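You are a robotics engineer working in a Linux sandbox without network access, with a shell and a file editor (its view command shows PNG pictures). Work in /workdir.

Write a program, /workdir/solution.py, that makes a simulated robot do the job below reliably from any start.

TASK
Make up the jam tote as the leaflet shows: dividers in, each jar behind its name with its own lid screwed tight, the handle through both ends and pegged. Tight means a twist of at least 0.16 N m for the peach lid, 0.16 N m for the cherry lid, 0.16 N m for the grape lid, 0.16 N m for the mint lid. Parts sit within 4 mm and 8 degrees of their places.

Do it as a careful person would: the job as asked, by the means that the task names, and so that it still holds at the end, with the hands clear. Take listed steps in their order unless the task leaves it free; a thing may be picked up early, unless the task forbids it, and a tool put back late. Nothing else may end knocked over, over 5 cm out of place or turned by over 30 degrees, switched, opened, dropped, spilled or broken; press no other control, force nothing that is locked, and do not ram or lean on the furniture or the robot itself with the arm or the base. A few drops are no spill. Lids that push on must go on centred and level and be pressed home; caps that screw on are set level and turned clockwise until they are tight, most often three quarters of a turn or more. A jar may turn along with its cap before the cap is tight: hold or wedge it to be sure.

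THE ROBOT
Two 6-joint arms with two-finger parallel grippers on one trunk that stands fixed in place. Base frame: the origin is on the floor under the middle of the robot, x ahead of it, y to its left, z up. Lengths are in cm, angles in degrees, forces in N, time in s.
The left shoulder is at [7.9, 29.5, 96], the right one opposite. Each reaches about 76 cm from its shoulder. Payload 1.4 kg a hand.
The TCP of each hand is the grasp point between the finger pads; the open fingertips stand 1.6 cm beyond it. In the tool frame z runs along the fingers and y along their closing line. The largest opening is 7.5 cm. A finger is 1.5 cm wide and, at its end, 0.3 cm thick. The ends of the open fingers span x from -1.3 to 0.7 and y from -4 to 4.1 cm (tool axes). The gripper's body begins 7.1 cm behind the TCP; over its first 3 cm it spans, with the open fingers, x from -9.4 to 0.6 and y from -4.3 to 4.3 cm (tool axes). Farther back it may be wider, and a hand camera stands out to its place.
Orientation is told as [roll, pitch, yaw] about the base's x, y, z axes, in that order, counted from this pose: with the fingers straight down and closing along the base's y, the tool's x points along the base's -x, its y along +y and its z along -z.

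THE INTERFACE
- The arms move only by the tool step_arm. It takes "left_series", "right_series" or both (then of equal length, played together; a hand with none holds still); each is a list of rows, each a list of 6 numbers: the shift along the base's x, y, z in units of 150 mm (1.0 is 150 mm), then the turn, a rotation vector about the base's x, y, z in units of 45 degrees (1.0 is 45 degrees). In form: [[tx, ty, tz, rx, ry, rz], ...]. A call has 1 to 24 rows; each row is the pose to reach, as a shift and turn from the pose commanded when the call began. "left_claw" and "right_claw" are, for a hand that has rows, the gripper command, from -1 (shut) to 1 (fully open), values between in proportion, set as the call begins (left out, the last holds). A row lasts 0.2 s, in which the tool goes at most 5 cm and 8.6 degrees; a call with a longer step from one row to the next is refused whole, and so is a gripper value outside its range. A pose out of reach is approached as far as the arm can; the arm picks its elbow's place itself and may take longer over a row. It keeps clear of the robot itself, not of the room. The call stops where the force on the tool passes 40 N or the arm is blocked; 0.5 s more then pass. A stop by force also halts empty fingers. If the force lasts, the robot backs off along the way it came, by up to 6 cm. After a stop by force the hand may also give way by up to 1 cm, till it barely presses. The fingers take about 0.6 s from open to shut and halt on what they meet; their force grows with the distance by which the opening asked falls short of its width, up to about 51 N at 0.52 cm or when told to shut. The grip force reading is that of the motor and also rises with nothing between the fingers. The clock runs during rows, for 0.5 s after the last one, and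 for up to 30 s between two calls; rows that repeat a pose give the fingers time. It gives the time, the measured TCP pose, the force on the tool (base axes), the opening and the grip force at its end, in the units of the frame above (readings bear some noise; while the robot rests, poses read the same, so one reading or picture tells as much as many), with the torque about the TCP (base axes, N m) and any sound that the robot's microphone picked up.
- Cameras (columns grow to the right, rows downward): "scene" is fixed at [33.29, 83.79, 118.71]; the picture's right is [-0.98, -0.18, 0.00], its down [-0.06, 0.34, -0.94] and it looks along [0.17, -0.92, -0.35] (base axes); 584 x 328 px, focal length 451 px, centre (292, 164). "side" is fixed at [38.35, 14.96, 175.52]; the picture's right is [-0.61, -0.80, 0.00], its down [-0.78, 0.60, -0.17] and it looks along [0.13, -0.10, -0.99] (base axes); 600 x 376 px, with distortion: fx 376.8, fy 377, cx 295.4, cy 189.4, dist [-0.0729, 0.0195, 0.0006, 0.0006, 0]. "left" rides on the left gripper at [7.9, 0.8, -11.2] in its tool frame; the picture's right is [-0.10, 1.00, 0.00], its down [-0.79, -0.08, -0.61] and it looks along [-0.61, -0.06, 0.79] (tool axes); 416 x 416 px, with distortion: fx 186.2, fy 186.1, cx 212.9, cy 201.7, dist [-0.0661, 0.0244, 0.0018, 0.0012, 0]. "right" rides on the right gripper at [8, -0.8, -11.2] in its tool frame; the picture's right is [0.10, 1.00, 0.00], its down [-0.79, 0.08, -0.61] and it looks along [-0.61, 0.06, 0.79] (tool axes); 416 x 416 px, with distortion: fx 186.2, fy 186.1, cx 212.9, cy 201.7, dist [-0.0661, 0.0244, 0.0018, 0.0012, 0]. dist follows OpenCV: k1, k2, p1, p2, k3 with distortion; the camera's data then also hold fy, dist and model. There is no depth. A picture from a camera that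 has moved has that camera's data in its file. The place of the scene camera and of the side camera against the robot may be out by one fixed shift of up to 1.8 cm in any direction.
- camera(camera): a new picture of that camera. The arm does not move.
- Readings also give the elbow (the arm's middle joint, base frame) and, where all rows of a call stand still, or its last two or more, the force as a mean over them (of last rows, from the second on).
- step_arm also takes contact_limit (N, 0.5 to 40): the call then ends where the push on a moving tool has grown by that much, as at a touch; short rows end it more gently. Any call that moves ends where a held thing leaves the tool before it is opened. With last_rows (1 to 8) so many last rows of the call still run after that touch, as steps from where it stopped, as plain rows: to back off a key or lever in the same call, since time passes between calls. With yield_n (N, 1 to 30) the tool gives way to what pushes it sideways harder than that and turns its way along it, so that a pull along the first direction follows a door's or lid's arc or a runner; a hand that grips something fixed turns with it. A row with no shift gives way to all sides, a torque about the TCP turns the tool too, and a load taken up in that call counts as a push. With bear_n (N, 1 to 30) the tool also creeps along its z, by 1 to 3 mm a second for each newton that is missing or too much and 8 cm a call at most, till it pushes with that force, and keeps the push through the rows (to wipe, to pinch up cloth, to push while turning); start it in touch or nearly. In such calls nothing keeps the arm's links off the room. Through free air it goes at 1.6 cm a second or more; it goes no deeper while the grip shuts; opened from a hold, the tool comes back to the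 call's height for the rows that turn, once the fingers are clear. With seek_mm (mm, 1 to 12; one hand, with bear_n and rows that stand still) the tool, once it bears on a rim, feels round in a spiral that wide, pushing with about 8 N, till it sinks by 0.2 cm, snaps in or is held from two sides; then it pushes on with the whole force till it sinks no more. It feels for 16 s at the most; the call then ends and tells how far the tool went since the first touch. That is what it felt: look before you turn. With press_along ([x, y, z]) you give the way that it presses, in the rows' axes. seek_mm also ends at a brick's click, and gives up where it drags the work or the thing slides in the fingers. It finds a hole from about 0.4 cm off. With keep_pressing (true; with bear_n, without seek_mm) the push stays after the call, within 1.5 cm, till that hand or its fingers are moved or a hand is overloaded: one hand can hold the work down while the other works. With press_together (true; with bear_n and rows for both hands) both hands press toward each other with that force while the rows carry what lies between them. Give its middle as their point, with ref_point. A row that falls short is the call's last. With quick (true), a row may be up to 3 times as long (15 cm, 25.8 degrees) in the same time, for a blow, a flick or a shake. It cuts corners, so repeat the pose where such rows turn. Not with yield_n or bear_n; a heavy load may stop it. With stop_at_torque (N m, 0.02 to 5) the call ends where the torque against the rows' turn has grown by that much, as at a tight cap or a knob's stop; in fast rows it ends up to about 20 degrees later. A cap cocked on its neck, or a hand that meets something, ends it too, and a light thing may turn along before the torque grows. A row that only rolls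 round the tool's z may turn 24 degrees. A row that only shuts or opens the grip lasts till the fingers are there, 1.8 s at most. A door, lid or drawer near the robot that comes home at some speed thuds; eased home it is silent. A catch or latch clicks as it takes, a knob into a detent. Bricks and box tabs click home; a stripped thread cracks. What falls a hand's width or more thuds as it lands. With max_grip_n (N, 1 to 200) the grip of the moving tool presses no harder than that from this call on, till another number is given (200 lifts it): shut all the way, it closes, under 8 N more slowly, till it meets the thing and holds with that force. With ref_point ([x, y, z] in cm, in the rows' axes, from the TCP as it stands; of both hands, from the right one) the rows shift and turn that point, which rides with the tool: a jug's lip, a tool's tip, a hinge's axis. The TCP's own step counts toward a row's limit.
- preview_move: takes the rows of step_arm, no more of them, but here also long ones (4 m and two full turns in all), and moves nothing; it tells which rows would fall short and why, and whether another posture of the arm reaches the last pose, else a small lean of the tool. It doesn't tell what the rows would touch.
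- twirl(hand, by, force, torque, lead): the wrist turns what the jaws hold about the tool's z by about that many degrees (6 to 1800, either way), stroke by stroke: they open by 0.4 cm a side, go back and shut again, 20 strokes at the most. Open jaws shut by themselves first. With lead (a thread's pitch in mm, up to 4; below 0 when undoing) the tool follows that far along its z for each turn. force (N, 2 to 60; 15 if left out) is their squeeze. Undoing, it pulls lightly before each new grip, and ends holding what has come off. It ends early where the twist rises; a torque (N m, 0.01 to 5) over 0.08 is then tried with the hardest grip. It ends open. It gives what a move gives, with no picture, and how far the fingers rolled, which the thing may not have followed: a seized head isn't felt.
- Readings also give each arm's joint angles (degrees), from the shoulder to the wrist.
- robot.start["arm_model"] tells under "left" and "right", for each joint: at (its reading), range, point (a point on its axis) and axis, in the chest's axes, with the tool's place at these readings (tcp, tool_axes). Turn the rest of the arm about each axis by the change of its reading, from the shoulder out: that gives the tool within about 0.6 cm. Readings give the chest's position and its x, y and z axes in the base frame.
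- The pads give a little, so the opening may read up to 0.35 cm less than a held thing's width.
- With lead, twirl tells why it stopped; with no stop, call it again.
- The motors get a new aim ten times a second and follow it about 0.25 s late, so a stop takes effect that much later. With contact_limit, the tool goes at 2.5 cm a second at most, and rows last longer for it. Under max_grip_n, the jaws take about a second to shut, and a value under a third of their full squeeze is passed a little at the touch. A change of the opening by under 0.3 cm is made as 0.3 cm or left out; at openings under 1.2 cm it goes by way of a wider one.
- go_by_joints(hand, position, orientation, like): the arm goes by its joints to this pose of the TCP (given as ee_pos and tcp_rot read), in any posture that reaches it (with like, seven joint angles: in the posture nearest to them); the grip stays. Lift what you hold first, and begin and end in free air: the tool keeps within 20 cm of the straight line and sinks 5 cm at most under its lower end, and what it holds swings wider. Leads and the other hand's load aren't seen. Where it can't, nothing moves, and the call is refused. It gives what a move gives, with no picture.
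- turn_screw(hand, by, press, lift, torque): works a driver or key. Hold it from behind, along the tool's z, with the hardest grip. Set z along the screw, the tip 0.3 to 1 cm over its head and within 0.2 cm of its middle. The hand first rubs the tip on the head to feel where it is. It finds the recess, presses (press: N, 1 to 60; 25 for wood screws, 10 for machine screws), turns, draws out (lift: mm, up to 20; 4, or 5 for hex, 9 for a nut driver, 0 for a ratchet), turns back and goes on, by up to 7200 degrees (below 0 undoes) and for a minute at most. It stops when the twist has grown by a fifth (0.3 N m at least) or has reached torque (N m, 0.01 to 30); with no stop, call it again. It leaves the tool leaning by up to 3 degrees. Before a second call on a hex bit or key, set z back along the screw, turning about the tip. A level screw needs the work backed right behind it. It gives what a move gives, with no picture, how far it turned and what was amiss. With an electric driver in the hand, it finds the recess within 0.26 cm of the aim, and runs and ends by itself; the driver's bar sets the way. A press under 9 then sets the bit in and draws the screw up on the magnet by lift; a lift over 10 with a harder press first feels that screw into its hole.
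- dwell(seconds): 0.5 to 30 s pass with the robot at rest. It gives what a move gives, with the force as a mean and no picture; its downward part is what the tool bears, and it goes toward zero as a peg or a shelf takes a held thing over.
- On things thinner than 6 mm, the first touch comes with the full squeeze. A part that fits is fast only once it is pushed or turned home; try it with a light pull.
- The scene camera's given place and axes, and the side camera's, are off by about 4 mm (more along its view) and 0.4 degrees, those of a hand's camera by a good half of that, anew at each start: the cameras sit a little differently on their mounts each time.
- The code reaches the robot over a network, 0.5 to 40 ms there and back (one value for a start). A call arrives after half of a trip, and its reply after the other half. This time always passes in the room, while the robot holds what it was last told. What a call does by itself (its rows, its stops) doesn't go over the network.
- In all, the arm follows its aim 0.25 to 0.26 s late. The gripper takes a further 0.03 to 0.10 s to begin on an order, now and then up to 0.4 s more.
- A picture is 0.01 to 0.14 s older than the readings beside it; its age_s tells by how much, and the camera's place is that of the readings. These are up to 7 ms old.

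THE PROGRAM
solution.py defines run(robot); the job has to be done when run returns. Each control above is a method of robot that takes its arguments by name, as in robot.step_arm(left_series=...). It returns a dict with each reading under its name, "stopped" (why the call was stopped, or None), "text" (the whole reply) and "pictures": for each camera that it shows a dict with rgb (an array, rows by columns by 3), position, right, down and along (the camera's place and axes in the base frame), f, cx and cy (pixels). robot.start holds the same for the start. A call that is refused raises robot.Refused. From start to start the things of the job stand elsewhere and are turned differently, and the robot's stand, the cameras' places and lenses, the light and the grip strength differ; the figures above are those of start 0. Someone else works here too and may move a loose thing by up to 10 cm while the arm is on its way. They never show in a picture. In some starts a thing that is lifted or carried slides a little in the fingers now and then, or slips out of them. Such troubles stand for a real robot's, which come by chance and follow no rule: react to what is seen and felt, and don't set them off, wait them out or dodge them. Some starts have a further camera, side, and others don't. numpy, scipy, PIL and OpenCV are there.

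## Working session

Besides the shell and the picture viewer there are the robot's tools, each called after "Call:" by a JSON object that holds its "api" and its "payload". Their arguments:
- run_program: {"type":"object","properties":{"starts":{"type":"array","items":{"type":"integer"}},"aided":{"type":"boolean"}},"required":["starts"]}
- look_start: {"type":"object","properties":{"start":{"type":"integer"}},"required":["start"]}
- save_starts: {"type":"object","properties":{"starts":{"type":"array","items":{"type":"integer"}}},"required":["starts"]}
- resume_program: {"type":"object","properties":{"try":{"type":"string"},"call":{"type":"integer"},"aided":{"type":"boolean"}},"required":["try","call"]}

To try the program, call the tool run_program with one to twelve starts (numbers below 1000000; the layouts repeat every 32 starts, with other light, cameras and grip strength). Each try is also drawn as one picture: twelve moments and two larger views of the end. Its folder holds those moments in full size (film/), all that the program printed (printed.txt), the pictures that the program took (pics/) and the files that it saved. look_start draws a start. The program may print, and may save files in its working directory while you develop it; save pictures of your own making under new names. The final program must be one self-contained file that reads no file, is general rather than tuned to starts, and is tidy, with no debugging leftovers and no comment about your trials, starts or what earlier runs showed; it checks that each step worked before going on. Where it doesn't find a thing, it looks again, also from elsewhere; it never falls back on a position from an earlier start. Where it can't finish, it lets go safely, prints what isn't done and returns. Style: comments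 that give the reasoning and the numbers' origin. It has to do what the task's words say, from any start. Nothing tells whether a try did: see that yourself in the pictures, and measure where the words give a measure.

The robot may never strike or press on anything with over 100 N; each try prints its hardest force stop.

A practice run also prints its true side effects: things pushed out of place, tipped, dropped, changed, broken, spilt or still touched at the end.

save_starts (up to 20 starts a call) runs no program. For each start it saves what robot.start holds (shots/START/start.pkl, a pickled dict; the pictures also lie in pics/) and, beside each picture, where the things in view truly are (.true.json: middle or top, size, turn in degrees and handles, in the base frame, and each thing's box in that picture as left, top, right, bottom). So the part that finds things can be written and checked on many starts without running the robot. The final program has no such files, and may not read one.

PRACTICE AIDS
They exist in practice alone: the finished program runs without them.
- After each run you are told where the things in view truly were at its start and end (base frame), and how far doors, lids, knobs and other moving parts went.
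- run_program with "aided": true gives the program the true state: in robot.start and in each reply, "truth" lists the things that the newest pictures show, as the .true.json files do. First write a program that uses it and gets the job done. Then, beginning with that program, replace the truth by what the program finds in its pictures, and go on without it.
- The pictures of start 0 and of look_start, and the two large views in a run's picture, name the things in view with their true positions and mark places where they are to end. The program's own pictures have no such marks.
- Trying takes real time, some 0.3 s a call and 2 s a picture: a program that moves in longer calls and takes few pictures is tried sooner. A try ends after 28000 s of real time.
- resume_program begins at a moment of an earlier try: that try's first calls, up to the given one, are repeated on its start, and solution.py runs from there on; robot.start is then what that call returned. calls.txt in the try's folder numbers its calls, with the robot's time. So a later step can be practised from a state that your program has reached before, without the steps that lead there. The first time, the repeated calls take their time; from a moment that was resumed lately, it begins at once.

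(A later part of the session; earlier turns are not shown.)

Call:
{"api": "run_program", "payload": {"starts": [212,213,214,215,216,217,218,219,220,221,222,223], "aided": false}}

```text
start 212: the program ran to its end; ended at 1715 s after 1034 calls; force stops 0; side effects: none; picture: runs/053_start212/film.png
truly, at the start (base frame, cm): divider middle [45.5, 8.5, 76.4], turned -90.0 degrees; divider middle [45.5, 3.5, 76.4], turned -90.0 degrees; peach jam jar middle [61.0, 23.5, 77.4], turned -90.0 degrees; cherry jam jar middle [45.0, 23.5, 77.4], turned -90.0 degrees; grape jam jar middle [53.0, 18.0, 77.4], turned -90.0 degrees; mint jam jar middle [68.0, 19.0, 77.4], turned 117.0 degrees; handle bar middle [67.5, -3.0, 76.6], turned -90.0 degrees; handle peg middle [45.5, -2.8, 76.6], turned -90.0 degrees; handle peg middle [45.5, -7.2, 76.6], turned -90.0 degrees; peach lid middle [53.0, -16.0, 75.4], turned -90.0 degrees; cherry lid middle [61.0, -21.5, 75.4], turned -90.0 degrees; grape lid middle [44.5, -14.0, 75.4], turned -90.0 degrees; mint lid middle [45.5, -21.8, 75.4], turned -90.0 degrees; wooden tote middle [56.0, 1.0, 81.1], turned -90.0 degrees; prep board middle [56.0, 1.0, 75.4], turned -90.0 degrees; orange t-shirt middle [61.1, 44.3, 77.2], its own corners (two of the hem, then the upper outer ends) [[61.6, 36.4, 74.1], [60.7, 43.6, 74.1], [70.9, 49.2, 74.1], [53.4, 38.8, 74.1]], the middle of its top edge [63.3, 52.7, 74.5], 21% lying open
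truly, at the end (base frame, cm): divider middle [55.6, 6.2, 77.0], turned -91.0 degrees; divider middle [55.3, -4.5, 77.0], turned -91.0 degrees; peach jam jar middle [55.6, 8.9, 78.0], turned 74.0 degrees; cherry jam jar middle [55.7, 3.8, 78.0], turned 12.0 degrees; grape jam jar middle [55.4, -2.1, 78.0], turned -64.0 degrees; mint jam jar middle [55.6, -7.2, 78.0], turned -106.0 degrees; handle bar middle [55.5, 1.1, 85.4], turned -91.0 degrees; handle peg middle [55.8, 13.0, 85.8], turned 23.0 degrees; handle peg middle [55.3, -10.9, 85.9], turned -82.0 degrees; peach lid middle [55.6, 8.9, 80.3], turned -82.0 degrees; cherry lid middle [55.7, 3.8, 80.3], turned 128.0 degrees; grape lid middle [55.4, -2.1, 80.3], turned 65.0 degrees; mint lid middle [55.6, -7.2, 80.3], turned -72.0 degrees; orange t-shirt middle [61.1, 44.3, 77.2], its own corners (two of the hem, then the upper outer ends) [[61.6, 36.4, 74.1], [60.7, 43.6, 74.1], [70.9, 49.2, 74.1], [53.4, 38.8, 74.1]], the middle of its top edge [63.3, 52.7, 74.5], 21% lying open; wooden tote middle [55.5, 0.9, 81.1], turned -91.0 degrees
Trouble (put the cherry jar behind its name): the cherry jar was moved
The tote is made up.

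start 213: the program ran to its end; ended at 2216 s after 1318 calls; force stops 0; side effects: none; picture: runs/053_start213/film.png
truly, at the start (base frame, cm): divider middle [45.5, 13.5, 76.4], turned -90.0 degrees; divider middle [45.5, 8.5, 76.4], turned -90.0 degrees; peach jam jar middle [61.0, 28.5, 77.4], turned -90.0 degrees; cherry jam jar middle [45.0, 28.5, 77.4], turned -90.0 degrees; grape jam jar middle [53.0, 23.0, 77.4], turned -90.0 degrees; mint jam jar middle [67.5, 22.5, 77.4], turned -90.0 degrees; handle bar middle [67.5, 2.0, 76.6], turned -90.0 degrees; handle peg middle [47.0, 3.4, 76.6], turned -43.0 degrees; handle peg middle [45.5, -2.2, 76.6], turned -90.0 degrees; peach lid middle [53.0, -11.0, 75.4], turned -90.0 degrees; cherry lid middle [61.0, -16.5, 75.4], turned -90.0 degrees; grape lid middle [44.5, -9.0, 75.4], turned -90.0 degrees; mint lid middle [45.5, -16.8, 75.4], turned -90.0 degrees; wooden tote middle [56.0, 6.0, 81.1], turned -90.0 degrees; prep board middle [56.0, 6.0, 75.4], turned -90.0 degrees
truly, at the end (base frame, cm): divider middle [55.8, 11.1, 77.0], turned -90.0 degrees; divider middle [55.8, 0.5, 77.0], turned -90.0 degrees; peach jam jar middle [56.0, 13.8, 78.0], turned 125.0 degrees; cherry jam jar middle [55.8, 8.5, 78.0], turned 142.0 degrees; grape jam jar middle [56.1, 2.9, 78.0], turned 58.0 degrees; mint jam jar middle [55.9, -2.2, 78.0], turned 124.0 degrees; handle bar middle [55.9, 6.9, 85.4], turned -90.0 degrees; handle peg middle [55.9, 18.9, 85.8], turned -88.0 degrees; handle peg middle [45.1, -11.7, 76.5], turned -45.0 degrees; peach lid middle [56.0, 13.8, 80.3], turned 121.0 degrees; cherry lid middle [55.8, 8.5, 80.3], turned -113.0 degrees; grape lid middle [56.1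, 2.9, 80.3], turned -172.0 degrees; mint lid middle [55.9, -2.2, 80.3], turned -128.0 degrees; orange t-shirt middle [61.1, 49.3, 77.2], its own corners (two of the hem, then the upper outer ends) [[61.6, 41.4, 74.1], [60.7, 48.6, 74.1], [70.9, 54.2, 74.1], [53.4, 43.8, 74.1]], the middle of its top edge [63.3, 57.7, 74.5], 21% lying open; wooden tote middle [55.9, 5.9, 81.1], turned -90.0 degrees; prep board middle [56.0, 5.9, 75.4], turned -90.0 degrees
Trouble (peg the handle's left end): the peg had to be moved first
Trouble (peg the handle's left end): the peg does not show in its place
Trouble (peg the handle's left end): the peg does not go in
Trouble (peg the handle's left end): the peg does not go in
Trouble (peg the handle's left end): the peg does not go in
Trouble (peg the handle's left end): the peg does not go in
Not done: peg the handle's left end; peg the handle's right end; look the tote over

start 214: the program ran to its end; ended at 1659 s after 1050 calls; force stops 0; side effects: none; picture: runs/053_start214/film.png
truly, at the start (base frame, cm): divider middle [45.5, 13.5, 76.4], turned -90.0 degrees; divider middle [45.5, 8.5, 76.4], turned -90.0 degrees; peach jam jar middle [61.0, 28.5, 77.4], turned -90.0 degrees; cherry jam jar middle [46.4, 30.3, 77.4], turned 135.0 degrees; grape jam jar middle [53.0, 23.0, 77.4], turned -90.0 degrees; mint jam jar middle [67.5, 22.5, 77.4], turned -90.0 degrees; handle bar middle [67.5, 2.0, 76.6], turned -90.0 degrees; handle peg middle [45.5, 2.2, 76.6], turned -90.0 degrees; handle peg middle [45.5, -2.2, 76.6], turned -90.0 degrees; peach lid middle [53.0, -11.0, 75.4], turned -90.0 degrees; cherry lid middle [61.0, -16.5, 75.4], turned -90.0 degrees; grape lid middle [44.5, -9.0,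 75.4], turned -90.0 degrees; mint lid middle [45.5, -16.8, 75.4], turned -90.0 degrees; wooden tote middle [56.0, 6.0, 81.1], turned -90.0 degrees; prep board middle [56.0, 6.0, 75.4], turned -90.0 degrees; orange t-shirt middle [61.1, 49.3, 77.2], its own corners (two of the hem, then the upper outer ends) [[61.6, 41.4, 74.1], [60.7, 48.6, 74.1], [70.9, 54.2, 74.1], [53.4, 43.8, 74.1]], the middle of its top edge [63.3, 57.7, 74.5], 21% lying open
truly, at the end (base frame, cm): divider middle [56.0, 10.9, 77.0], turned -90.0 degrees; divider middle [55.9, 0.2, 77.0], turned -90.0 degrees; peach jam jar middle [55.8, 13.3, 78.0], turned -178.0 degrees; cherry jam jar middle [55.9, 8.3, 78.0], turned -90.0 degrees; grape jam jar middle [55.8, 2.7, 78.0], turned 81.0 degrees; mint jam jar middle [55.8, -2.6, 78.0], turned 121.0 degrees; handle bar middle [56.0, 5.5, 85.4], turned -90.0 degrees; handle peg middle [55.9, 17.5, 85.8], turned -16.0 degrees; handle peg middle [56.0, -6.4, 85.8], turned 10.0 degrees; peach lid middle [55.8, 13.3, 80.3], turned -54.0 degrees; cherry lid middle [55.9, 8.3, 80.3], turned 166.0 degrees; grape lid middle [55.8, 2.7, 80.3], turned -162.0 degrees; mint lid middle [55.8, -2.6, 80.3], turned -115.0 degrees; orange t-shirt middle [61.1, 49.3, 77.2], its own corners (two of the hem, then the upper outer ends) [[61.6, 41.4, 74.1], [60.7, 48.6, 74.1], [70.9, 54.2, 74.1], [53.4, 43.8, 74.1]], the middle of its top edge [63.3, 57.7, 74.5], 21% lying open; wooden tote middle [55.9, 5.5, 81.1], turned -90.0 degrees; prep board middle [56.0, 6.0, 75.4], turned -90.0 degrees
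Trouble (put the mint jar behind its name): the mint jar slipped out
The tote is made up.

start 215: the program ran to its end; ended at 1689 s after 1041 calls; force stops 0; side effects: none; picture: runs/053_start215/film.png
truly, at the start (base frame, cm): divider middle [45.5, 3.5, 76.4], turned -90.0 degrees; divider middle [45.5, -1.5, 76.4], turned -90.0 degrees; peach jam jar middle [61.8, 19.3, 77.4], turned -28.0 degrees; cherry jam jar middle [45.0, 18.5, 77.4], turned -90.0 degrees; grape jam jar middle [53.0, 13.0, 77.4], turned -90.0 degrees; mint jam jar middle [68.1, 11.5, 77.4], turned 147.0 degrees; handle bar middle [67.5, -8.0, 76.6], turned -90.0 degrees; handle peg middle [45.5, -7.8, 76.6], turned -90.0 degrees; handle peg middle [45.5, -12.2, 76.6], turned -90.0 degrees; peach lid middle [53.0, -21.0, 75.4], turned -90.0 degrees; cherry lid middle [62.2, -25.7, 75.4], turned 94.0 degrees; grape lid middle [44.5, -19.0, 75.4], turned -90.0 degrees; mint lid middle [45.5, -26.8, 75.4], turned -90.0 degrees; wooden tote middle [56.0, -4.0, 81.1], turned -90.0 degrees; prep board middle [56.0, -4.0, 75.4], turned -90.0 degrees
truly, at the end (base frame, cm): divider middle [55.7, 1.8, 77.0], turned -90.0 degrees; divider middle [55.8, -8.9, 77.0], turned -90.0 degrees; peach jam jar middle [55.6, 4.3, 78.0], turned 25.0 degrees; cherry jam jar middle [55.7, -0.9, 78.0], turned 74.0 degrees; grape jam jar middle [55.9, -6.5, 78.0], turned 85.0 degrees; mint jam jar middle [56.0, -11.6, 78.0], turned -58.0 degrees; handle bar middle [55.7, -3.6, 85.4], turned -90.0 degrees; handle peg middle [55.8, 8.4, 85.8], turned -10.0 degrees; peach lid middle [55.6, 4.3, 80.3], turned -147.0 degrees; cherry lid middle [55.7, -0.9, 80.3], turned 22.0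 degrees; grape lid middle [55.9, -6.5, 80.3], turned 171.0 degrees; mint lid middle [56.0, -11.6, 80.3], turned -59.0 degrees; orange t-shirt middle [61.1, 39.3, 77.2], its own corners (two of the hem, then the upper outer ends) [[61.6, 31.4, 74.1], [60.7, 38.6, 74.1], [70.9, 44.2, 74.1], [53.4, 33.8, 74.1]], the middle of its top edge [63.3, 47.7, 74.5], 21% lying open; wooden tote middle [55.8, -3.5, 81.1], turned -90.0 degrees; prep board middle [56.0, -4.0, 75.4], turned -90.0 degrees
Trouble (put the peach jar behind its name): the peach jar seems to have moved
The tote is made up.

start 216: the program ran to its end; ended at 1707 s after 1059 calls; force stops 0; side effects: none; picture: runs/053_start216/film.png
truly, at the start (base frame, cm): divider middle [45.5, 3.5, 76.4], turned -90.0 degrees; divider middle [45.5, -1.5, 76.4], turned -90.0 degrees; peach jam jar middle [61.0, 18.5, 77.4], turned -90.0 degrees; cherry jam jar middle [45.0, 18.5, 77.4], turned -90.0 degrees; grape jam jar middle [53.0, 13.0, 77.4], turned -90.0 degrees; mint jam jar middle [67.2, 11.1, 77.4], turned 122.0 degrees; handle bar middle [67.5, -8.0, 76.6], turned -90.0 degrees; handle peg middle [45.5, -7.8, 76.6], turned -90.0 degrees; handle peg middle [45.5, -12.2, 76.6], turned -90.0 degrees; peach lid middle [53.0, -21.0, 75.4], turned -90.0 degrees; cherry lid middle [60.9, -25.2, 75.4], turned -32.0 degrees; grape lid middle [43.9, -17.3, 75.4], turned 61.0 degrees; mint lid middle [43.7, -26.4, 75.4], turned 91.0 degrees; orange t-shirt middle [61.1, 39.3, 77.2], its own corners (two of the hem, then the upper outer ends) [[61.6, 31.4, 74.1], [60.7, 38.6, 74.1], [70.9, 44.2, 74.1], [53.4, 33.8, 74.1]], the middle of its top edge [63.3, 47.7, 74.5], 21% lying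 open
truly, at the end (base frame, cm): divider middle [55.5, 1.3, 77.0], turned -89.0 degrees; divider middle [55.8, -9.4, 77.0], turned -89.0 degrees; peach jam jar middle [55.5, 4.0, 78.0], turned 32.0 degrees; cherry jam jar middle [55.5, -1.3, 78.0], turned 107.0 degrees; grape jam jar middle [56.0, -7.0, 78.0], turned 34.0 degrees; mint jam jar middle [56.1, -12.1, 78.0], turned -57.0 degrees; handle bar middle [55.6, -4.2, 85.4], turned -89.0 degrees; handle peg middle [55.5, 7.8, 85.8], turned -13.0 degrees; handle peg middle [55.8, -16.2, 85.8], turned -170.0 degrees; peach lid middle [55.5, 4.0, 80.3], turned -133.0 degrees; cherry lid middle [55.5, -1.3, 80.3], turned -78.0 degrees; grape lid middle [56.0, -7.0, 80.3], turned -76.0 degrees; mint lid middle [56.1, -12.1, 80.3], turned 153.0 degrees; orange t-shirt middle [61.1, 39.3, 77.2], its own corners (two of the hem, then the upper outer ends) [[61.6, 31.4, 74.1], [60.7, 38.6, 74.1], [70.9, 44.2, 74.1], [53.4, 33.8, 74.1]], the middle of its top edge [63.3, 47.7, 74.5], 21% lying open; wooden tote middle [55.7, -4.0, 81.1], turned -89.0 degrees
The tote is made up.

start 217: the program ran to its end; ended at 1969 s after 1201 calls; force stops 0; side effects: none; picture: runs/053_start217/film.png
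truly, at the start (base frame, cm): divider middle [45.5, 3.5, 76.4], turned -90.0 degrees; divider middle [45.5, -1.5, 76.4], turned -90.0 degrees; peach jam jar middle [61.0, 18.5, 77.4], turned -90.0 degrees; cherry jam jar middle [45.0, 18.5, 77.4], turned -90.0 degrees; grape jam jar middle [53.0, 13.0, 77.4], turned -90.0 degrees; mint jam jar middle [67.5, 12.5, 77.4], turned -90.0 degrees; handle bar middle [67.5, -8.0, 76.6], turned -90.0 degrees; handle peg middle [45.5, -7.8, 76.6], turned -90.0 degrees; handle peg middle [45.5, -12.2, 76.6], turned -90.0 degrees; peach lid middle [53.0, -21.0, 75.4], turned -90.0 degrees; cherry lid middle [61.0, -26.5, 75.4], turned -90.0 degrees; grape lid middle [44.5, -19.0, 75.4], turned -90.0 degrees; mint lid middle [45.5, -26.8, 75.4], turned -90.0 degrees; wooden tote middle [56.0, -4.0, 81.1], turned -90.0 degrees; prep board middle [56.0, -4.0, 75.4], turned -90.0 degrees; orange t-shirt middle [61.1, 39.3, 77.2], its own corners (two of the hem, then the upper outer ends) [[61.6, 31.4, 74.1], [60.7, 38.6, 74.1], [70.9, 44.2, 74.1], [53.4, 33.8, 74.1]], the middle of its top edge [63.3, 47.7, 74.5], 21% lying open
truly, at the end (base frame, cm): divider middle [55.7, 2.2, 77.0], turned -91.0 degrees; divider middle [55.6, -8.6, 77.0], turned -91.0 degrees; peach jam jar middle [55.6, 4.8, 78.0], turned 29.0 degrees; cherry jam jar middle [55.6, -0.5, 78.0], turned 53.0 degrees; grape jam jar middle [55.5, -6.2, 78.0], turned 81.0 degrees; mint jam jar middle [55.7, -11.3, 78.0], turned 64.0 degrees; handle bar middle [55.6, -3.4, 85.4], turned -91.0 degrees; handle peg middle [55.9, 8.6, 85.8], turned 2.0 degrees; handle peg middle [55.3, -15.4, 85.8], turned 164.0 degrees; peach lid middle [55.6, 4.8, 80.3],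 turned -120.0 degrees; cherry lid middle [55.6, -0.5, 80.3], turned 171.0 degrees; grape lid middle [55.5, -6.2, 80.3], turned 173.0 degrees; mint lid middle [55.7, -11.3, 80.3], turned -55.0 degrees; orange t-shirt middle [61.1, 39.3, 77.2], its own corners (two of the hem, then the upper outer ends) [[61.6, 31.4, 74.1], [60.7, 38.6, 74.1], [70.9, 44.2, 74.1], [53.4, 33.8, 74.1]], the middle of its top edge [63.3, 47.7, 74.5], 21% lying open; wooden tote middle [55.6, -3.2, 81.1], turned -91.0 degrees; prep board middle [56.0, -4.0, 75.4], turned -90.0 degrees
Trouble (put the right divider in): the divider does not go in
Trouble (set the mint lid on): the mint lid slipped out
Trouble (set the cherry lid on): the cherry lid was moved
Trouble (put the handle through both ends): the handle has rolled in the fingers or jams
Trouble (put the handle through both ends): the handle has to be taken another way
The tote is made up.

start 218: the program ran to its end; ended at 2096 s after 1233 calls; force stops 0; side effects: none; picture: runs/053_start218/film.png
truly, at the start (base frame, cm): divider middle [45.5, 13.5, 76.4], turned -90.0 degrees; divider middle [45.5, 8.5, 76.4], turned -90.0 degrees; peach jam jar middle [61.0, 28.5, 77.4], turned -90.0 degrees; cherry jam jar middle [45.0, 28.5, 77.4], turned -90.0 degrees; grape jam jar middle [53.5, 24.9, 77.4], turned -122.0 degrees; mint jam jar middle [67.5, 22.5, 77.4], turned -90.0 degrees; handle bar middle [67.5, 2.0, 76.6], turned -90.0 degrees; handle peg middle [45.5, 2.2, 76.6], turned -90.0 degrees; handle peg middle [45.5, -2.2, 76.6], turned -90.0 degrees; peach lid middle [54.0, -11.9, 75.4], turned 144.0 degrees; cherry lid middle [61.0, -16.5, 75.4], turned -90.0 degrees; grape lid middle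 [44.5, -9.0, 75.4], turned -90.0 degrees; mint lid middle [45.5, -16.8, 75.4], turned -90.0 degrees; wooden tote middle [56.0, 6.0, 81.1], turned -90.0 degrees; prep board middle [56.0, 6.0, 75.4], turned -90.0 degrees
truly, at the end (base frame, cm): divider middle [55.8, 11.4, 77.0], turned -91.0 degrees; divider middle [55.4, 0.7, 77.0], turned -91.0 degrees; peach jam jar middle [55.6, 14.0, 78.0], turned 109.0 degrees; cherry jam jar middle [55.6, 8.8, 78.0], turned 86.0 degrees; grape jam jar middle [55.4, 3.2, 78.0], turned 12.0 degrees; mint jam jar middle [55.7, -2.1, 78.0], turned 79.0 degrees; handle bar middle [55.7, 8.3, 85.4], turned -91.0 degrees; handle peg middle [56.0, 20.2, 85.8], turned 96.0 degrees; handle peg middle [55.8, -10.1, 76.5], turned -148.0 degrees; peach lid middle [55.6, 14.0, 80.3], turned 143.0 degrees; cherry lid middle [55.6, 8.8, 80.3], turned -159.0 degrees; grape lid middle [55.4, 3.2, 80.3], turned -178.0 degrees; mint lid middle [55.7, -2.1, 80.3], turned -153.0 degrees; orange t-shirt middle [61.1, 49.3, 77.2], its own corners (two of the hem, then the upper outer ends) [[61.5, 41.4, 74.1], [60.7, 48.6, 74.1], [70.9, 54.2, 74.1], [53.4, 43.8, 74.1]], the middle of its top edge [63.3, 57.7, 74.5], 21% lying open; wooden tote middle [55.6, 6.1, 81.1], turned -91.0 degrees; prep board middle [56.0, 6.0, 75.4], turned -90.0 degrees
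Trouble (peg the handle's right end): the peg does not go in
Trouble (peg the handle's right end): the peg was heard to fall
Trouble (peg the handle's right end): the peg was heard to fall
Trouble (peg the handle's right end): the peg was heard to fall
Trouble (peg the handle's right end): the peg does not go home
Trouble (peg the handle's right end): the peg was heard to fall
Not done: peg the handle's right end; look the tote over

start 219: the program ran to its end; ended at 1764 s after 1058 calls; force stops 0; side effects: none; picture: runs/053_start219/film.png
truly, at the start (base frame, cm): divider middle [45.5, 3.5, 76.4], turned -90.0 degrees; divider middle [45.5, -1.5, 76.4], turned -90.0 degrees; peach jam jar middle [61.0, 18.5, 77.4], turned -90.0 degrees; cherry jam jar middle [45.0, 18.5, 77.4], turned -90.0 degrees; grape jam jar middle [54.4, 13.2, 77.4], turned -84.0 degrees; mint jam jar middle [67.5, 12.5, 77.4], turned -90.0 degrees; handle bar middle [67.5, -8.0, 76.6], turned -90.0 degrees; handle peg middle [45.5, -7.8, 76.6], turned -90.0 degrees; handle peg middle [45.5, -12.2, 76.6], turned -90.0 degrees; peach lid middle [53.0, -21.0, 75.4], turned -90.0 degrees; cherry lid middle [61.0, -26.5, 75.4], turned -90.0 degrees; grape lid middle [44.5, -19.0, 75.4], turned -90.0 degrees; mint lid middle [45.5, -26.8, 75.4], turned -90.0 degrees; orange t-shirt middle [61.1, 39.3, 77.2], its own corners (two of the hem, then the upper outer ends) [[61.6, 31.4, 74.1], [60.7, 38.6, 74.1], [70.9, 44.2, 74.1], [53.4, 33.8, 74.1]], the middle of its top edge [63.3, 47.7, 74.5], 21% lying open
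truly, at the end (base frame, cm): divider middle [55.9, 1.6, 77.0], turned -91.0 degrees; divider middle [55.6, -9.1, 77.0], turned -91.0 degrees; peach jam jar middle [55.8, 4.2, 78.0], turned 54.0 degrees; cherry jam jar middle [55.8, -0.8, 78.0], turned -10.0 degrees; grape jam jar middle [55.7, -6.7, 78.0], turned -80.0 degrees; mint jam jar middle [55.8, -11.9, 78.0], turned 71.0 degrees; handle bar middle [55.7, -3.9, 85.4], turned -91.0 degrees; handle peg middle [56.0, 8.1, 85.8], turned -13.0 degrees; handle peg middle [55.4, -15.9, 85.8], turned 178.0 degrees; peach lid middle [55.8, 4.2, 80.3], turned -100.0 degrees; cherry lid middle [55.8, -0.8, 80.3], turned 115.0 degrees; grape lid middle [55.7, -6.7, 80.3], turned -1.0 degrees; mint lid middle [55.8, -11.9, 80.3], turned -50.0 degrees; orange t-shirt middle [61.1, 39.3, 77.2], its own corners (two of the hem, then the upper outer ends) [[61.6, 31.4, 74.1], [60.7, 38.6, 74.1], [70.9, 44.2, 74.1], [53.4, 33.8, 74.1]], the middle of its top edge [63.3, 47.7, 74.5], 21% lying open; wooden tote middle [55.7, -3.7, 81.1], turned -91.0 degrees
Trouble (put the cherry jar behind its name): the cherry jar slipped out
Trouble (screw the mint lid tight): no free way for the right arm
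The tote is made up.

start 220: the program ran to its end; ended at 1725 s after 1039 calls; force stops 0; side effects: none; picture: runs/053_start220/film.png
truly, at the start (base frame, cm): divider middle [45.5, 3.5, 76.4], turned -90.0 degrees; divider middle [45.5, -1.5, 76.4], turned -90.0 degrees; peach jam jar middle [61.0, 18.5, 77.4], turned -90.0 degrees; cherry jam jar middle [45.0, 18.5, 77.4], turned -90.0 degrees; grape jam jar middle [53.0, 13.0, 77.4], turned -90.0 degrees; mint jam jar middle [66.8, 10.9, 77.4], turned -151.0 degrees; handle bar middle [67.5, -8.0, 76.6], turned -90.0 degrees; handle peg middle [45.5, -7.8, 76.6], turned -90.0 degrees; handle peg middle [45.5, -12.2, 76.6], turned -90.0 degrees; peach lid middle [53.0, -21.0, 75.4], turned -90.0 degrees; cherry lid middle [61.0, -26.5, 75.4], turned -90.0 degrees; grape lid middle [43.0, -17.1, 75.4], turned 163.0 degrees; mint lid middle [45.5, -26.8, 75.4], turned -90.0 degrees; wooden tote middle [56.0, -4.0, 81.1], turned -90.0 degrees; prep board middle [56.0, -4.0, 75.4], turned -90.0 degrees
truly, at the end (base frame, cm): divider middle [55.8, 1.7, 77.0], turned -90.0 degrees; divider middle [55.7, -8.9, 77.0], turned -90.0 degrees; peach jam jar middle [55.9, 4.5, 78.0], turned 45.0 degrees; cherry jam jar middle [55.7, -0.7, 78.0], turned 131.0 degrees; grape jam jar middle [55.8, -6.5, 78.0], turned 55.0 degrees; mint jam jar middle [56.0, -11.6, 78.0], turned 34.0 degrees; handle bar middle [55.8, -3.7, 85.4], turned -91.0 degrees; handle peg middle [55.9, 8.3, 85.9], turned -82.0 degrees; handle peg middle [55.7, -15.7, 85.8], turned 166.0 degrees; peach lid middle [55.9, 4.5, 80.3], turned -109.0 degrees; cherry lid middle [55.7, -0.7, 80.3], turned -107.0 degrees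; grape lid middle [55.8, -6.5, 80.3], turned 44.0 degrees; mint lid middle [56.0, -11.6, 80.3], turned -35.0 degrees; orange t-shirt middle [61.1, 39.3, 77.2], its own corners (two of the hem, then the upper outer ends) [[61.6, 31.4, 74.1], [60.7, 38.6, 74.1], [70.9, 44.2, 74.1], [53.4, 33.8, 74.1]], the middle of its top edge [63.3, 47.7, 74.5], 21% lying open; wooden tote middle [55.8, -3.5, 81.1], turned -90.0 degrees; prep board middle [56.0, -4.0, 75.4], turned -90.0 degrees
The tote is made up.

start 221: the program ran to its end; ended at 1658 s after 1062 calls; force stops 0; side effects: none; picture: runs/053_start221/film.png
truly, at the start (base frame, cm): divider middle [45.5, -1.5, 76.4], turned -90.0 degrees; divider middle [45.5, -6.5, 76.4], turned -90.0 degrees; peach jam jar middle [61.1, 11.8, 77.4], turned -103.0 degrees; cherry jam jar middle [44.2, 11.9, 77.4], turned -102.0 degrees; grape jam jar middle [53.0, 8.0, 77.4], turned -90.0 degrees; mint jam jar middle [68.3, 6.6, 77.4], turned -153.0 degrees; handle bar middle [67.5, -13.0, 76.6], turned -90.0 degrees; handle peg middle [45.5, -12.8, 76.6], turned -90.0 degrees; handle peg middle [45.5, -17.2, 76.6], turned -90.0 degrees; peach lid middle [53.0, -26.0, 75.4], turned -90.0 degrees; cherry lid middle [61.0, -31.5, 75.4], turned -90.0 degrees; grape lid middle [44.5, -24.0, 75.4], turned -90.0 degrees; mint lid middle [44.8, -31.0, 75.4], turned -91.0 degrees; wooden tote middle [56.0, -9.0, 81.1], turned -90.0 degrees; prep board middle [56.0, -9.0, 75.4], turned -90.0 degrees; orange t-shirt middle [61.1, 34.3, 77.2], its own corners (two of the hem, then the upper outer ends) [[61.6, 26.4, 74.1], [60.7, 33.6, 74.1], [70.9, 39.2, 74.1], [53.4, 28.8, 74.1]], the middle of its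 top edge [63.3, 42.7, 74.5], 21% lying open
truly, at the end (base frame, cm): divider middle [55.8, -3.8, 77.0], turned -90.0 degrees; divider middle [55.6, -14.5, 77.0], turned -90.0 degrees; peach jam jar middle [55.6, -1.0, 78.0], turned 135.0 degrees; cherry jam jar middle [55.6, -6.6, 78.0], turned 13.0 degrees; grape jam jar middle [55.9, -12.1, 78.0], turned 19.0 degrees; mint jam jar middle [55.5, -17.1, 78.0], turned 105.0 degrees; handle bar middle [55.7, -9.2, 85.4], turned -90.0 degrees; handle peg middle [55.7, 2.8, 85.8], turned -168.0 degrees; handle peg middle [55.6, -21.2, 85.8], turned -100.0 degrees; peach lid middle [55.6, -1.0, 80.3], turned -100.0 degrees; cherry lid middle [55.6, -6.6, 80.3], turned 157.0 degrees; grape lid middle [55.9, -12.1, 80.3], turned -160.0 degrees; mint lid middle [55.5, -17.1, 80.3], turned -127.0 degrees; orange t-shirt middle [61.1, 34.3, 77.2], its own corners (two of the hem, then the upper outer ends) [[61.6, 26.4, 74.1], [60.7, 33.6, 74.1], [70.9, 39.2, 74.1], [53.4, 28.8, 74.1]], the middle of its top edge [63.3, 42.7, 74.5], 21% lying open; wooden tote middle [55.7, -9.1, 81.1], turned -90.0 degrees; prep board middle [56.0, -9.0, 75.4], turned -90.0 degrees
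The tote is made up.

start 222: the program ran to its end; ended at 1767 s after 1088 calls; force stops 0; side effects: none; picture: runs/053_start222/film.png
truly, at the start (base frame, cm): divider middle [45.5, -1.5, 76.4], turned -90.0 degrees; divider middle [45.5, -6.5, 76.4], turned -90.0 degrees; peach jam jar middle [62.0, 15.0, 77.4], turned -102.0 degrees; cherry jam jar middle [44.5, 14.9, 77.4], turned 3.0 degrees; grape jam jar middle [53.0, 8.0, 77.4], turned -90.0 degrees; mint jam jar middle [67.5, 7.5, 77.4], turned -90.0 degrees; handle bar middle [67.5, -13.0, 76.6], turned -90.0 degrees; handle peg middle [45.5, -12.8, 76.6], turned -90.0 degrees; handle peg middle [45.5, -17.2, 76.6], turned -90.0 degrees; peach lid middle [53.0, -26.0, 75.4], turned -90.0 degrees; cherry lid middle [61.0, -31.5, 75.4], turned -90.0 degrees; grape lid middle [44.5, -24.0, 75.4], turned -90.0 degrees; mint lid middle [45.5, -31.8, 75.4], turned -90.0 degrees; wooden tote middle [56.0, -9.0, 81.1], turned -90.0 degrees; prep board middle [56.0, -9.0, 75.4], turned -90.0 degrees; orange t-shirt middle [61.1, 34.3, 77.2], its own corners (two of the hem, then the upper outer ends) [[61.6, 26.4, 74.1], [60.7, 33.6, 74.1], [70.9, 39.2, 74.1], [53.4, 28.8, 74.1]], the middle of its top edge [63.3, 42.7, 74.5], 21% lying open
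truly, at the end (base frame, cm): divider middle [55.5, -3.2, 77.0], turned -91.0 degrees; divider middle [55.4, -13.8, 77.0], turned -91.0 degrees; peach jam jar middle [55.3, -0.7, 78.0], turned -29.0 degrees; cherry jam jar middle [55.4, -5.9, 78.0], turned -158.0 degrees; grape jam jar middle [55.7, -11.4, 78.0], turned -43.0 degrees; mint jam jar middle [55.3, -16.5, 78.0], turned 150.0 degrees; handle bar middle [55.5, -8.6, 85.4], turned -91.0 degrees; handle peg middle [55.6, 3.4, 85.8], turned -99.0 degrees; handle peg middle [55.3, -20.6, 85.8], turned -176.0 degrees; peach lid middle [55.3, -0.7, 80.3], turned -124.0 degrees; cherry lid middle [55.4, -5.9, 80.3], turned -121.0 degrees; grape lid middle [55.7, -11.4, 80.3], turned 33.0 degrees; mint lid middle [55.3, -16.5, 80.3], turned -155.0 degrees; orange t-shirt middle [61.1, 34.3, 77.2], its own corners (two of the hem, then the upper outer ends) [[61.6, 26.4, 74.1], [60.7, 33.6, 74.1], [70.9, 39.2, 74.1], [53.4, 28.8, 74.1]], the middle of its top edge [63.3, 42.7, 74.5], 21% lying open; wooden tote middle [55.5, -8.4, 81.1], turned -91.0 degrees; prep board middle [56.0, -9.0, 75.4], turned -90.0 degrees
Trouble (peg the handle's right end): the peg does not go home
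The tote is made up.

start 223: the program ran to its end; ended at 1759 s after 1101 calls; force stops 0; side effects: none; picture: runs/053_start223/film.png
truly, at the start (base frame, cm): divider middle [45.5, 8.5, 76.4], turned -90.0 degrees; divider middle [45.5, 3.5, 76.4], turned -90.0 degrees; peach jam jar middle [61.0, 23.5, 77.4], turned -90.0 degrees; cherry jam jar middle [43.1, 24.5, 77.4], turned 2.0 degrees; grape jam jar middle [51.7, 19.6, 77.4], turned -58.0 degrees; mint jam jar middle [67.5, 17.5, 77.4], turned -90.0 degrees; handle bar middle [67.5, -3.0, 76.6], turned -90.0 degrees; handle peg middle [45.5, -2.8, 76.6], turned -90.0 degrees; handle peg middle [45.5, -7.2, 76.6], turned -90.0 degrees; peach lid middle [53.0, -16.0, 75.4], turned -90.0 degrees; cherry lid middle [61.0, -21.5, 75.4], turned -90.0 degrees; grape lid middle [43.7, -12.9, 75.4], turned -138.0 degrees; mint lid middle [45.5, -21.8, 75.4], turned -90.0 degrees; orange t-shirt middle [61.1, 44.3, 77.2], its own corners (two of the hem, then the upper outer ends) [[61.6, 36.4, 74.1], [60.7, 43.6, 74.1], [70.9, 49.2, 74.1], [53.4, 38.8, 74.1]], the middle of its top edge [63.3, 52.7, 74.5], 21% lying open
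truly, at the end (base frame, cm): divider middle [52.0, 4.8, 77.0], turned -77.0 degrees; divider middle [54.4, -5.6, 77.0], turned -77.0 degrees; peach jam jar middle [51.3, 7.1, 78.0], turned 49.0 degrees; cherry jam jar middle [52.5, 2.0, 78.0], turned -169.0 degrees; grape jam jar middle [53.7, -3.0, 78.0], turned 165.0 degrees; mint jam jar middle [55.2, -8.0, 78.0], turned 177.0 degrees; handle bar middle [53.2, -0.6, 85.4], turned -77.0 degrees; handle peg middle [50.6, 11.1, 85.9], turned -104.0 degrees; handle peg middle [55.9, -12.3, 85.8], turned -159.0 degrees; peach lid middle [51.3, 7.1, 80.3], turned -114.0 degrees; cherry lid middle [52.5, 2.0, 80.3], turned -156.0 degrees; grape lid middle [53.7, -3.0, 80.3], turned -126.0 degrees; mint lid middle [55.2, -8.0, 80.3], turned -128.0 degrees; orange t-shirt middle [61.1, 44.3, 77.2], its own corners (two of the hem, then the upper outer ends) [[61.6, 36.4, 74.1], [60.7, 43.6, 74.1], [70.9, 49.2, 74.1], [53.4, 38.8, 74.1]], the middle of its top edge [63.3, 52.7, 74.5], 21% lying open; wooden tote middle [53.2, -0.4, 81.1], turned -77.0 degrees
Trouble (put the right divider in): the tote was moved
The tote is made up.
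```

```bash
cd /workdir; cp solution.py tmp/sol_053.py; cp -r src tmp/src_053; cat src/88_handle.py; ls runs/053_start213 | head; grep -c . runs/053_start213/calls.txt; cat runs/053_start213/printed.txt | head -3
```

```text
# ---------------------------------------------------------------- the handle and its pegs
# The handle is held by one end and pushed in from outside, through the near post and then the far
# one. Places along that way are given as how far the handle's middle is from the tote's.

POST_Y = (POST_IN + POST_OUT) / 2
NEAR_FACE, FAR_FACE = BAR_HALF[1] + POST_OUT, BAR_HALF[1] - POST_IN  # where the tip meets a post
BAR_DIAGONAL, BAR_OPENING = 2 * np.hypot(BAR_HALF[0], BAR_HALF[2]), 2.9
HALF_TURNS = np.array([np.eye(4), *(pose(R=turn(axis, 180)) for axis in (EZ, EY, EX))])  # these leave the handle as it is
PEG_IN = 0.75  # a peg is guided this far; deeper, the fingers would meet the post
PEG_LEAN = 6  # degrees outward, which takes its head 2 mm off the post and which the hole's play allows


def bar_pose(y):
    return pose((0, y, HOLE_Z))


def end_grips(lean, tilts, point=GRIP_POINT, x=0.0, z=0.0):
    """Grips 1 cm from either end of the handle that lean across it, with a point of the tool at (x, z)
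    from its axis. One column for each way round that it may lie."""
    R = (turn(EY, -lean) @ aimed(np.array([-90.0, 90.0])[:, None], tilts)).reshape(-1, 3, 3)
    return HALF_TURNS @ np.vstack([poses((x, k * (BAR_HALF[1] - 1), z) - R @ point, R) for k in (-1, 1)])[:, None]


# Only a hand that leans far forward reaches the handle's rests, so it pinches the diagonal: exactly, or it would roll.
BAR_GRIPS = end_grips(np.arctan2(BAR_HALF[2], BAR_HALF[0]) / DEG, np.arange(-50, 51, 5.0))


def square_up(arm):
    """Notes it if the opening shows that the handle has rolled till two of its faces lie on the pads."""
    bar, across = arm.held, arm.held.local[1, :3]
    if arm.gap > 2 * BAR_HALF[0] + 0.05:
        return
    diagonal = np.abs(across).max() < 0.83
    face = EX if (arm.gap > 1.23 if diagonal else abs(across[0]) > abs(across[2])) else EZ
    middle = apply(bar.local, apply(inv(bar.local), GRIP_POINT) * EY)
    local = about(middle, align(bar.local[:3, :3] @ face * np.sign(across @ face), EY)) @ bar.local
    bar.put(arm.T @ shifted(local, -middle * EY), arm, [0.2] * 3, [3] * 3)
    arm.pinch = arm.gap


def rate_threading(world, arm, grips, strict=True):
    """The merit of grips for the whole way in, from the side on which they hold the handle."""
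    sides = np.sign(grips[..., 1, 3])
    return np.min([rate(world, arm, world.tote.T @ poses(np.multiply.outer(y * sides, EY) + HOLE_Z * EZ, np.eye(3)) @ grips,
                        BAR_OPENING, [world.bar], 2, strict) for y in np.linspace(0, NEAR_FACE + 1.5, 3)], 0)


def at_post(world, end):
    """How far the handle's axis passes from the middle of a post's hole, and whether it is in it."""
    T = inv(world.tote.T) @ world.bar.T
    distance = (end * POST_Y - T[1, 3]) / (T[1, 1] + 1e-9)
    miss = norm(T[:3, 3] + distance * T[:3, 1] - (0, end * POST_Y, HOLE_Z))
    return miss, miss < 0.5 and abs(distance) < BAR_HALF[1] - 0.1


def holds_bar_in_post(world, arm):
    return arm.held is world.bar and (at_post(world, 1)[1] or at_post(world, -1)[1])


class Threader:
    """A hand that holds the handle by one end and pushes it in from that side. The tote slides at
    about 4 N, so no move asks for much more than the way that is known to be free."""

    def __init__(self, world):
        self.world, self.bar, self.tote = world, world.bar, world.tote
        self.arm = take(world, self.bar, BAR_GRIPS, BAR_DIAGONAL, lambda arm: rate_threading(world, arm, BAR_GRIPS).max(1))
        square_up(self.arm)
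        entered = holds_bar_in_post(world, self.arm)
        if entered:
            merit = ((self.tote.T @ HALF_TURNS) * self.bar.T)[:, :3, :3].sum((1, 2))
        else:
            merit = rate_threading(world, self.arm, HALF_TURNS @ inv(self.bar.local), False)
        if merit.max() == -np.inf:
            take_again(world, self.arm)
        self.flip = HALF_TURNS[merit.argmax()]
        self.side = np.sign((self.flip @ inv(self.bar.local))[1, 3])
        self.watched = None
        self.bias = np.zeros(6)  # by how much the joints have ended short of their aims
        if not entered:
            approach(world, self.arm, self.tool(NEAR_FACE + 1.5))

    @property
    def left(self):
        """The way that the handle still has to go."""
        return self.side * apply(inv(self.tote.T), self.bar.T[:3, 3])[1]

    def tool(self, left):
        return self.tote.T @ bar_pose(self.side * left) @ self.flip @ inv(self.bar.local)

    def look(self, end):
        """Looks at the handle, with the other hand's camera at the post at one end."""
        if self.watched != end:
            ways = [NEAR_FACE + 1.5, NEAR_FACE - 4] if end == self.side else [FAR_FACE, 0, 10, 20]
            hole = apply(self.tote.T, (0, end * POST_Y, HOLE_Z))
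            parts = (TOTE, self.tote.T), (BAR, self.tool(ways[0]) @ self.bar.local)
            watch(self.world, self.arm, [*map(self.tool, ways), self.arm.T],
                  np.vstack([outline(*p, hole, 2.7) for p in parts]))
            self.watched = end
        self.tote.disturb(0.5)
        check_hold(self.world, self.arm, self.tote)

    def move(self, left):
        """Slides the handle to a place on its way. Gives by how much each joint ends short."""
        path = self.arm.line(self.tool(left), 0.6)
        self.arm.follow(path + self.bias, free=False, hold=2)
        return path[-1] - self.arm.q

    def line_up(self, face):
        """Brings the tip to 3 mm before a post from straight behind, so that it will go straight on."""
        for _ in range(3):
            self.move(face + 1.6)
            self.bias = np.clip(self.bias + 0.6 * self.move(face + 0.3), -0.7, 0.7)
            if at_post(self.world, self.side if face == NEAR_FACE else -self.side)[0] < 0.17:
                break

    def nudge(self, way):
        """Carries on along the handle by a short way."""
        self.arm.carry_on(shifted(self.arm.T, -self.side * way * self.tote.T[:3, 1]))

    def advance(self, left):
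        """Slides on in steps short enough to notice a jam, and eases off at one."""
        for aim in np.linspace(self.left, left, int((self.left - left) / 3.5) + 2)[1:]:
            self.move(aim)
            if self.left > aim + 1.0:
                self.move(self.left + 0.5)
                return False
        return True


def thread_bar(world):
    """Puts the handle through both posts. Each move is chosen from what the last pictures show."""
    bar, tote, threader = world.bar, world.tote, Threader(world)
    arm, side = threader.arm, threader.side
    lined_up, jams = False, 0
    for _ in range(36):
        threader.look(side if threader.left > NEAR_FACE - 3 else -side)
        (near, in_near), (far, in_far), left = at_post(world, side), at_post(world, -side), threader.left
        dev('bar', side, 'near %.2f far %.2f y %.2f' % (near, far, left), twist(threader.tool(left) @ bar.local, bar.T) * _TW, arm.gap, arm.force, threader.bias)
        face, miss = (FAR_FACE, far) if in_near else (NEAR_FACE, near)
        if arm.gap < arm.pinch - 0.25 or jams > 3:
            raise Trouble("the handle has rolled in the fingers or jams")
        if in_near and in_far:
            if abs(left) < 0.1:
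                break
            if 0 < left < 0.8:
                threader.nudge(left)
            else:
                jams += not threader.advance(0)
        elif in_near and left > face + 2.5:
            jams += not threader.advance(max(left - (3.4 if left > NEAR_FACE - 3 else 6.8), face + 1.6))
        elif lined_up and miss < 0.25 and abs(left - face) < 0.9:
            threader.nudge(left - face + 0.9)
            lined_up = False
        else:
            threader.line_up(face)
            lined_up = True
    if not (at_post(world, 1)[1] and at_post(world, -1)[1]):
        raise Trouble("the handle does not go through the posts")
    let_go(arm, BAR_OPENING, tote)
    bar.put(tote.T @ pose((0, bar.local[1, 3], HOLE_Z - 0.1)), tote, (0.06, 0.2, 0.04), (0.2, 1.5, 0.3))
    withdraw(world, arm)
    verify(world, bar, bar_pose(0), arm)


def perches(world):
    """Poses across the empty divider stands, from which the handle can be taken for threading. They
    include a roll of 25 degrees, from which it settles on the nearest face."""
    bar, there = world.bar, {arm: rate_threading(world, arm, BAR_GRIPS).max(1) for arm in world.arms}
    level = [T for roll in (0, 90) for T in free_spots(world, bar, turn(EY, roll), (-11, -10), (4.3, 5.7), STAND_H)[:12]
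             if abs(T[1, 1]) > 0.9 and choose_grip(world, bar, T, BAR_GRIPS, BAR_OPENING, there)[1]]
    return np.reshape([shifted(T @ pose(R=turn(EY, roll)) @ U, 0.008 * abs(roll) * EZ)
                       for T in level for roll in (-25, 0, 25) for U in HALF_TURNS], (-1, 4, 4))


def perch_bar(world):
    """Moves the handle from the bare board, where no finger gets under its edge, to the divider stands.
    The lower fingertip slides up to it along the board."""
    bar, on_side = world.bar, abs(world.bar.T[2, 2]) < 0.7
    leans = np.arange(0, 40 if on_side else 34, 5.5)  # with more, the upper finger would pass over it
    heights = 0.2 - BAR_HALF[0 if on_side else 2] + (BAR_OPENING / 2 + 0.3) * np.sin(leans * DEG)
    grips = np.vstack([end_grips(lean, np.arange(-30, 31, 10.0), FINGERTIPS, 0.15, z) for lean, z in zip(leans, heights)])
    arm = take(world, bar, pose(R=turn(EY, 90 * on_side)) @ grips, 1.45,
               lambda arm: np.repeat(-0.08 * leans, len(grips) // len(leans)))
    square_up(arm)
    put_down(world, arm)


def fetch_peg(world, peg):
    """A peg that has rolled up to a wall leaves no room for a finger, so it is moved out by its ends."""
    middle = PEG_H / 2 * EZ
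    grips = about(middle, turn(EX, 90)) @ grips_at(middle, (0, 180), np.arange(-180, 180, 2.5)) @ pose(-0.35 * EZ)
    set_up(world, peg, grips.reshape(-1, 1, 4, 4), PEG_H, free_spots(world, peg, peg.T[:3, :3], x=(-13, -5)))


def tap(world, peg, home):
    """Pushes a peg that has wedged in its hole the rest of the way, with the shut fingertips."""
    tip, R = np.r_[FINGER_FRONT, FINGERTIPS[1:]], aimed(ROUND, TILTS[:, None]).reshape(-1, 3, 3)
    tools = poses(apply(world.bar.T @ home, (0, 0, PEG_H + 0.15)) - R @ tip, R)
    arm = max(world.arms, key=lambda a: rate(world, a, tools, 0, [peg], strict=False).max())
    T, height = tools[rate(world, arm, tools, 0, [peg], strict=False).argmax()], twist(home, peg.local)[2] + 0.5
    approach(world, arm, shifted(T, height * EZ), 0)
    world.look(arm, focus=[world.tote])
    above = shifted(T, apply(peg.T, PEG_H * EZ) + 0.6 * EZ - apply(T, tip) - dip_shift(arm, tip, 0.6)[0] * (1, 1, 0))
    descend(arm, above)
    if settle(world, arm, above, tip, (0.15, 0.15, 0.3), [5] * 3):
        dip(arm, tip, twist(T, arm.T)[2] + 0.3)
    peg.put(world.bar.T @ shifted(home, 0.1 * EZ), world.bar, (0.06, 0.06, 0.4), (2, 2, 2))
    withdraw(world, arm)


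def insert_peg(world, end):
    """Sets a peg into the handle, outside the post at one end."""
    bar, home = world.bar, pose((0, end * PEG_Y, PEG_Z))
    peg = next_loose(world.pegs, apply(bar.T, home[:3, 3]))
    grips = grips_at((0, 0, 2.9), np.arange(-180, 180, 10.0), np.arange(-165, 166, 10.0))
    guided = shifted(home, (SHAFT_H - PEG_IN) * EZ) @ pose(R=turn(EX, -end * PEG_LEAN))
    try:  # the fingers open wide, since one that touched the peg would draw it out again
        arm = place(world, peg, grips, 2 * HEAD_R, bar, guided, ROUND, PEG_IN,
                    (0.07, 0.07, 0.25), (3, 3, 20), home=(0, end * (PEG_Y + 0.05), 0), release=2.2)
    except OutOfReach:
        return fetch_peg(world, peg)
    peg.put(bar.T @ shifted(home, 0.2 * EZ), bar, (0.06, 0.06, 0.4), (2, 2, 2))
    withdraw(world, arm)
    if arm.thud:
        peg.lose()
        raise Trouble("the peg was heard to fall")
    for _ in range(3):
        if measure(world, peg, home, arm)[2] < 0.2 or not seen(peg):
            break
        tap(world, peg, home)
    verify(world, peg, home, arm)
calls.txt
film
film.png
pics
printed.txt
solution.py
1318
Trouble (peg the handle's left end): the peg had to be moved first
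Trouble (peg the handle's left end): the peg does not show in its place
Trouble (peg the handle's left end): the peg does not go in
```

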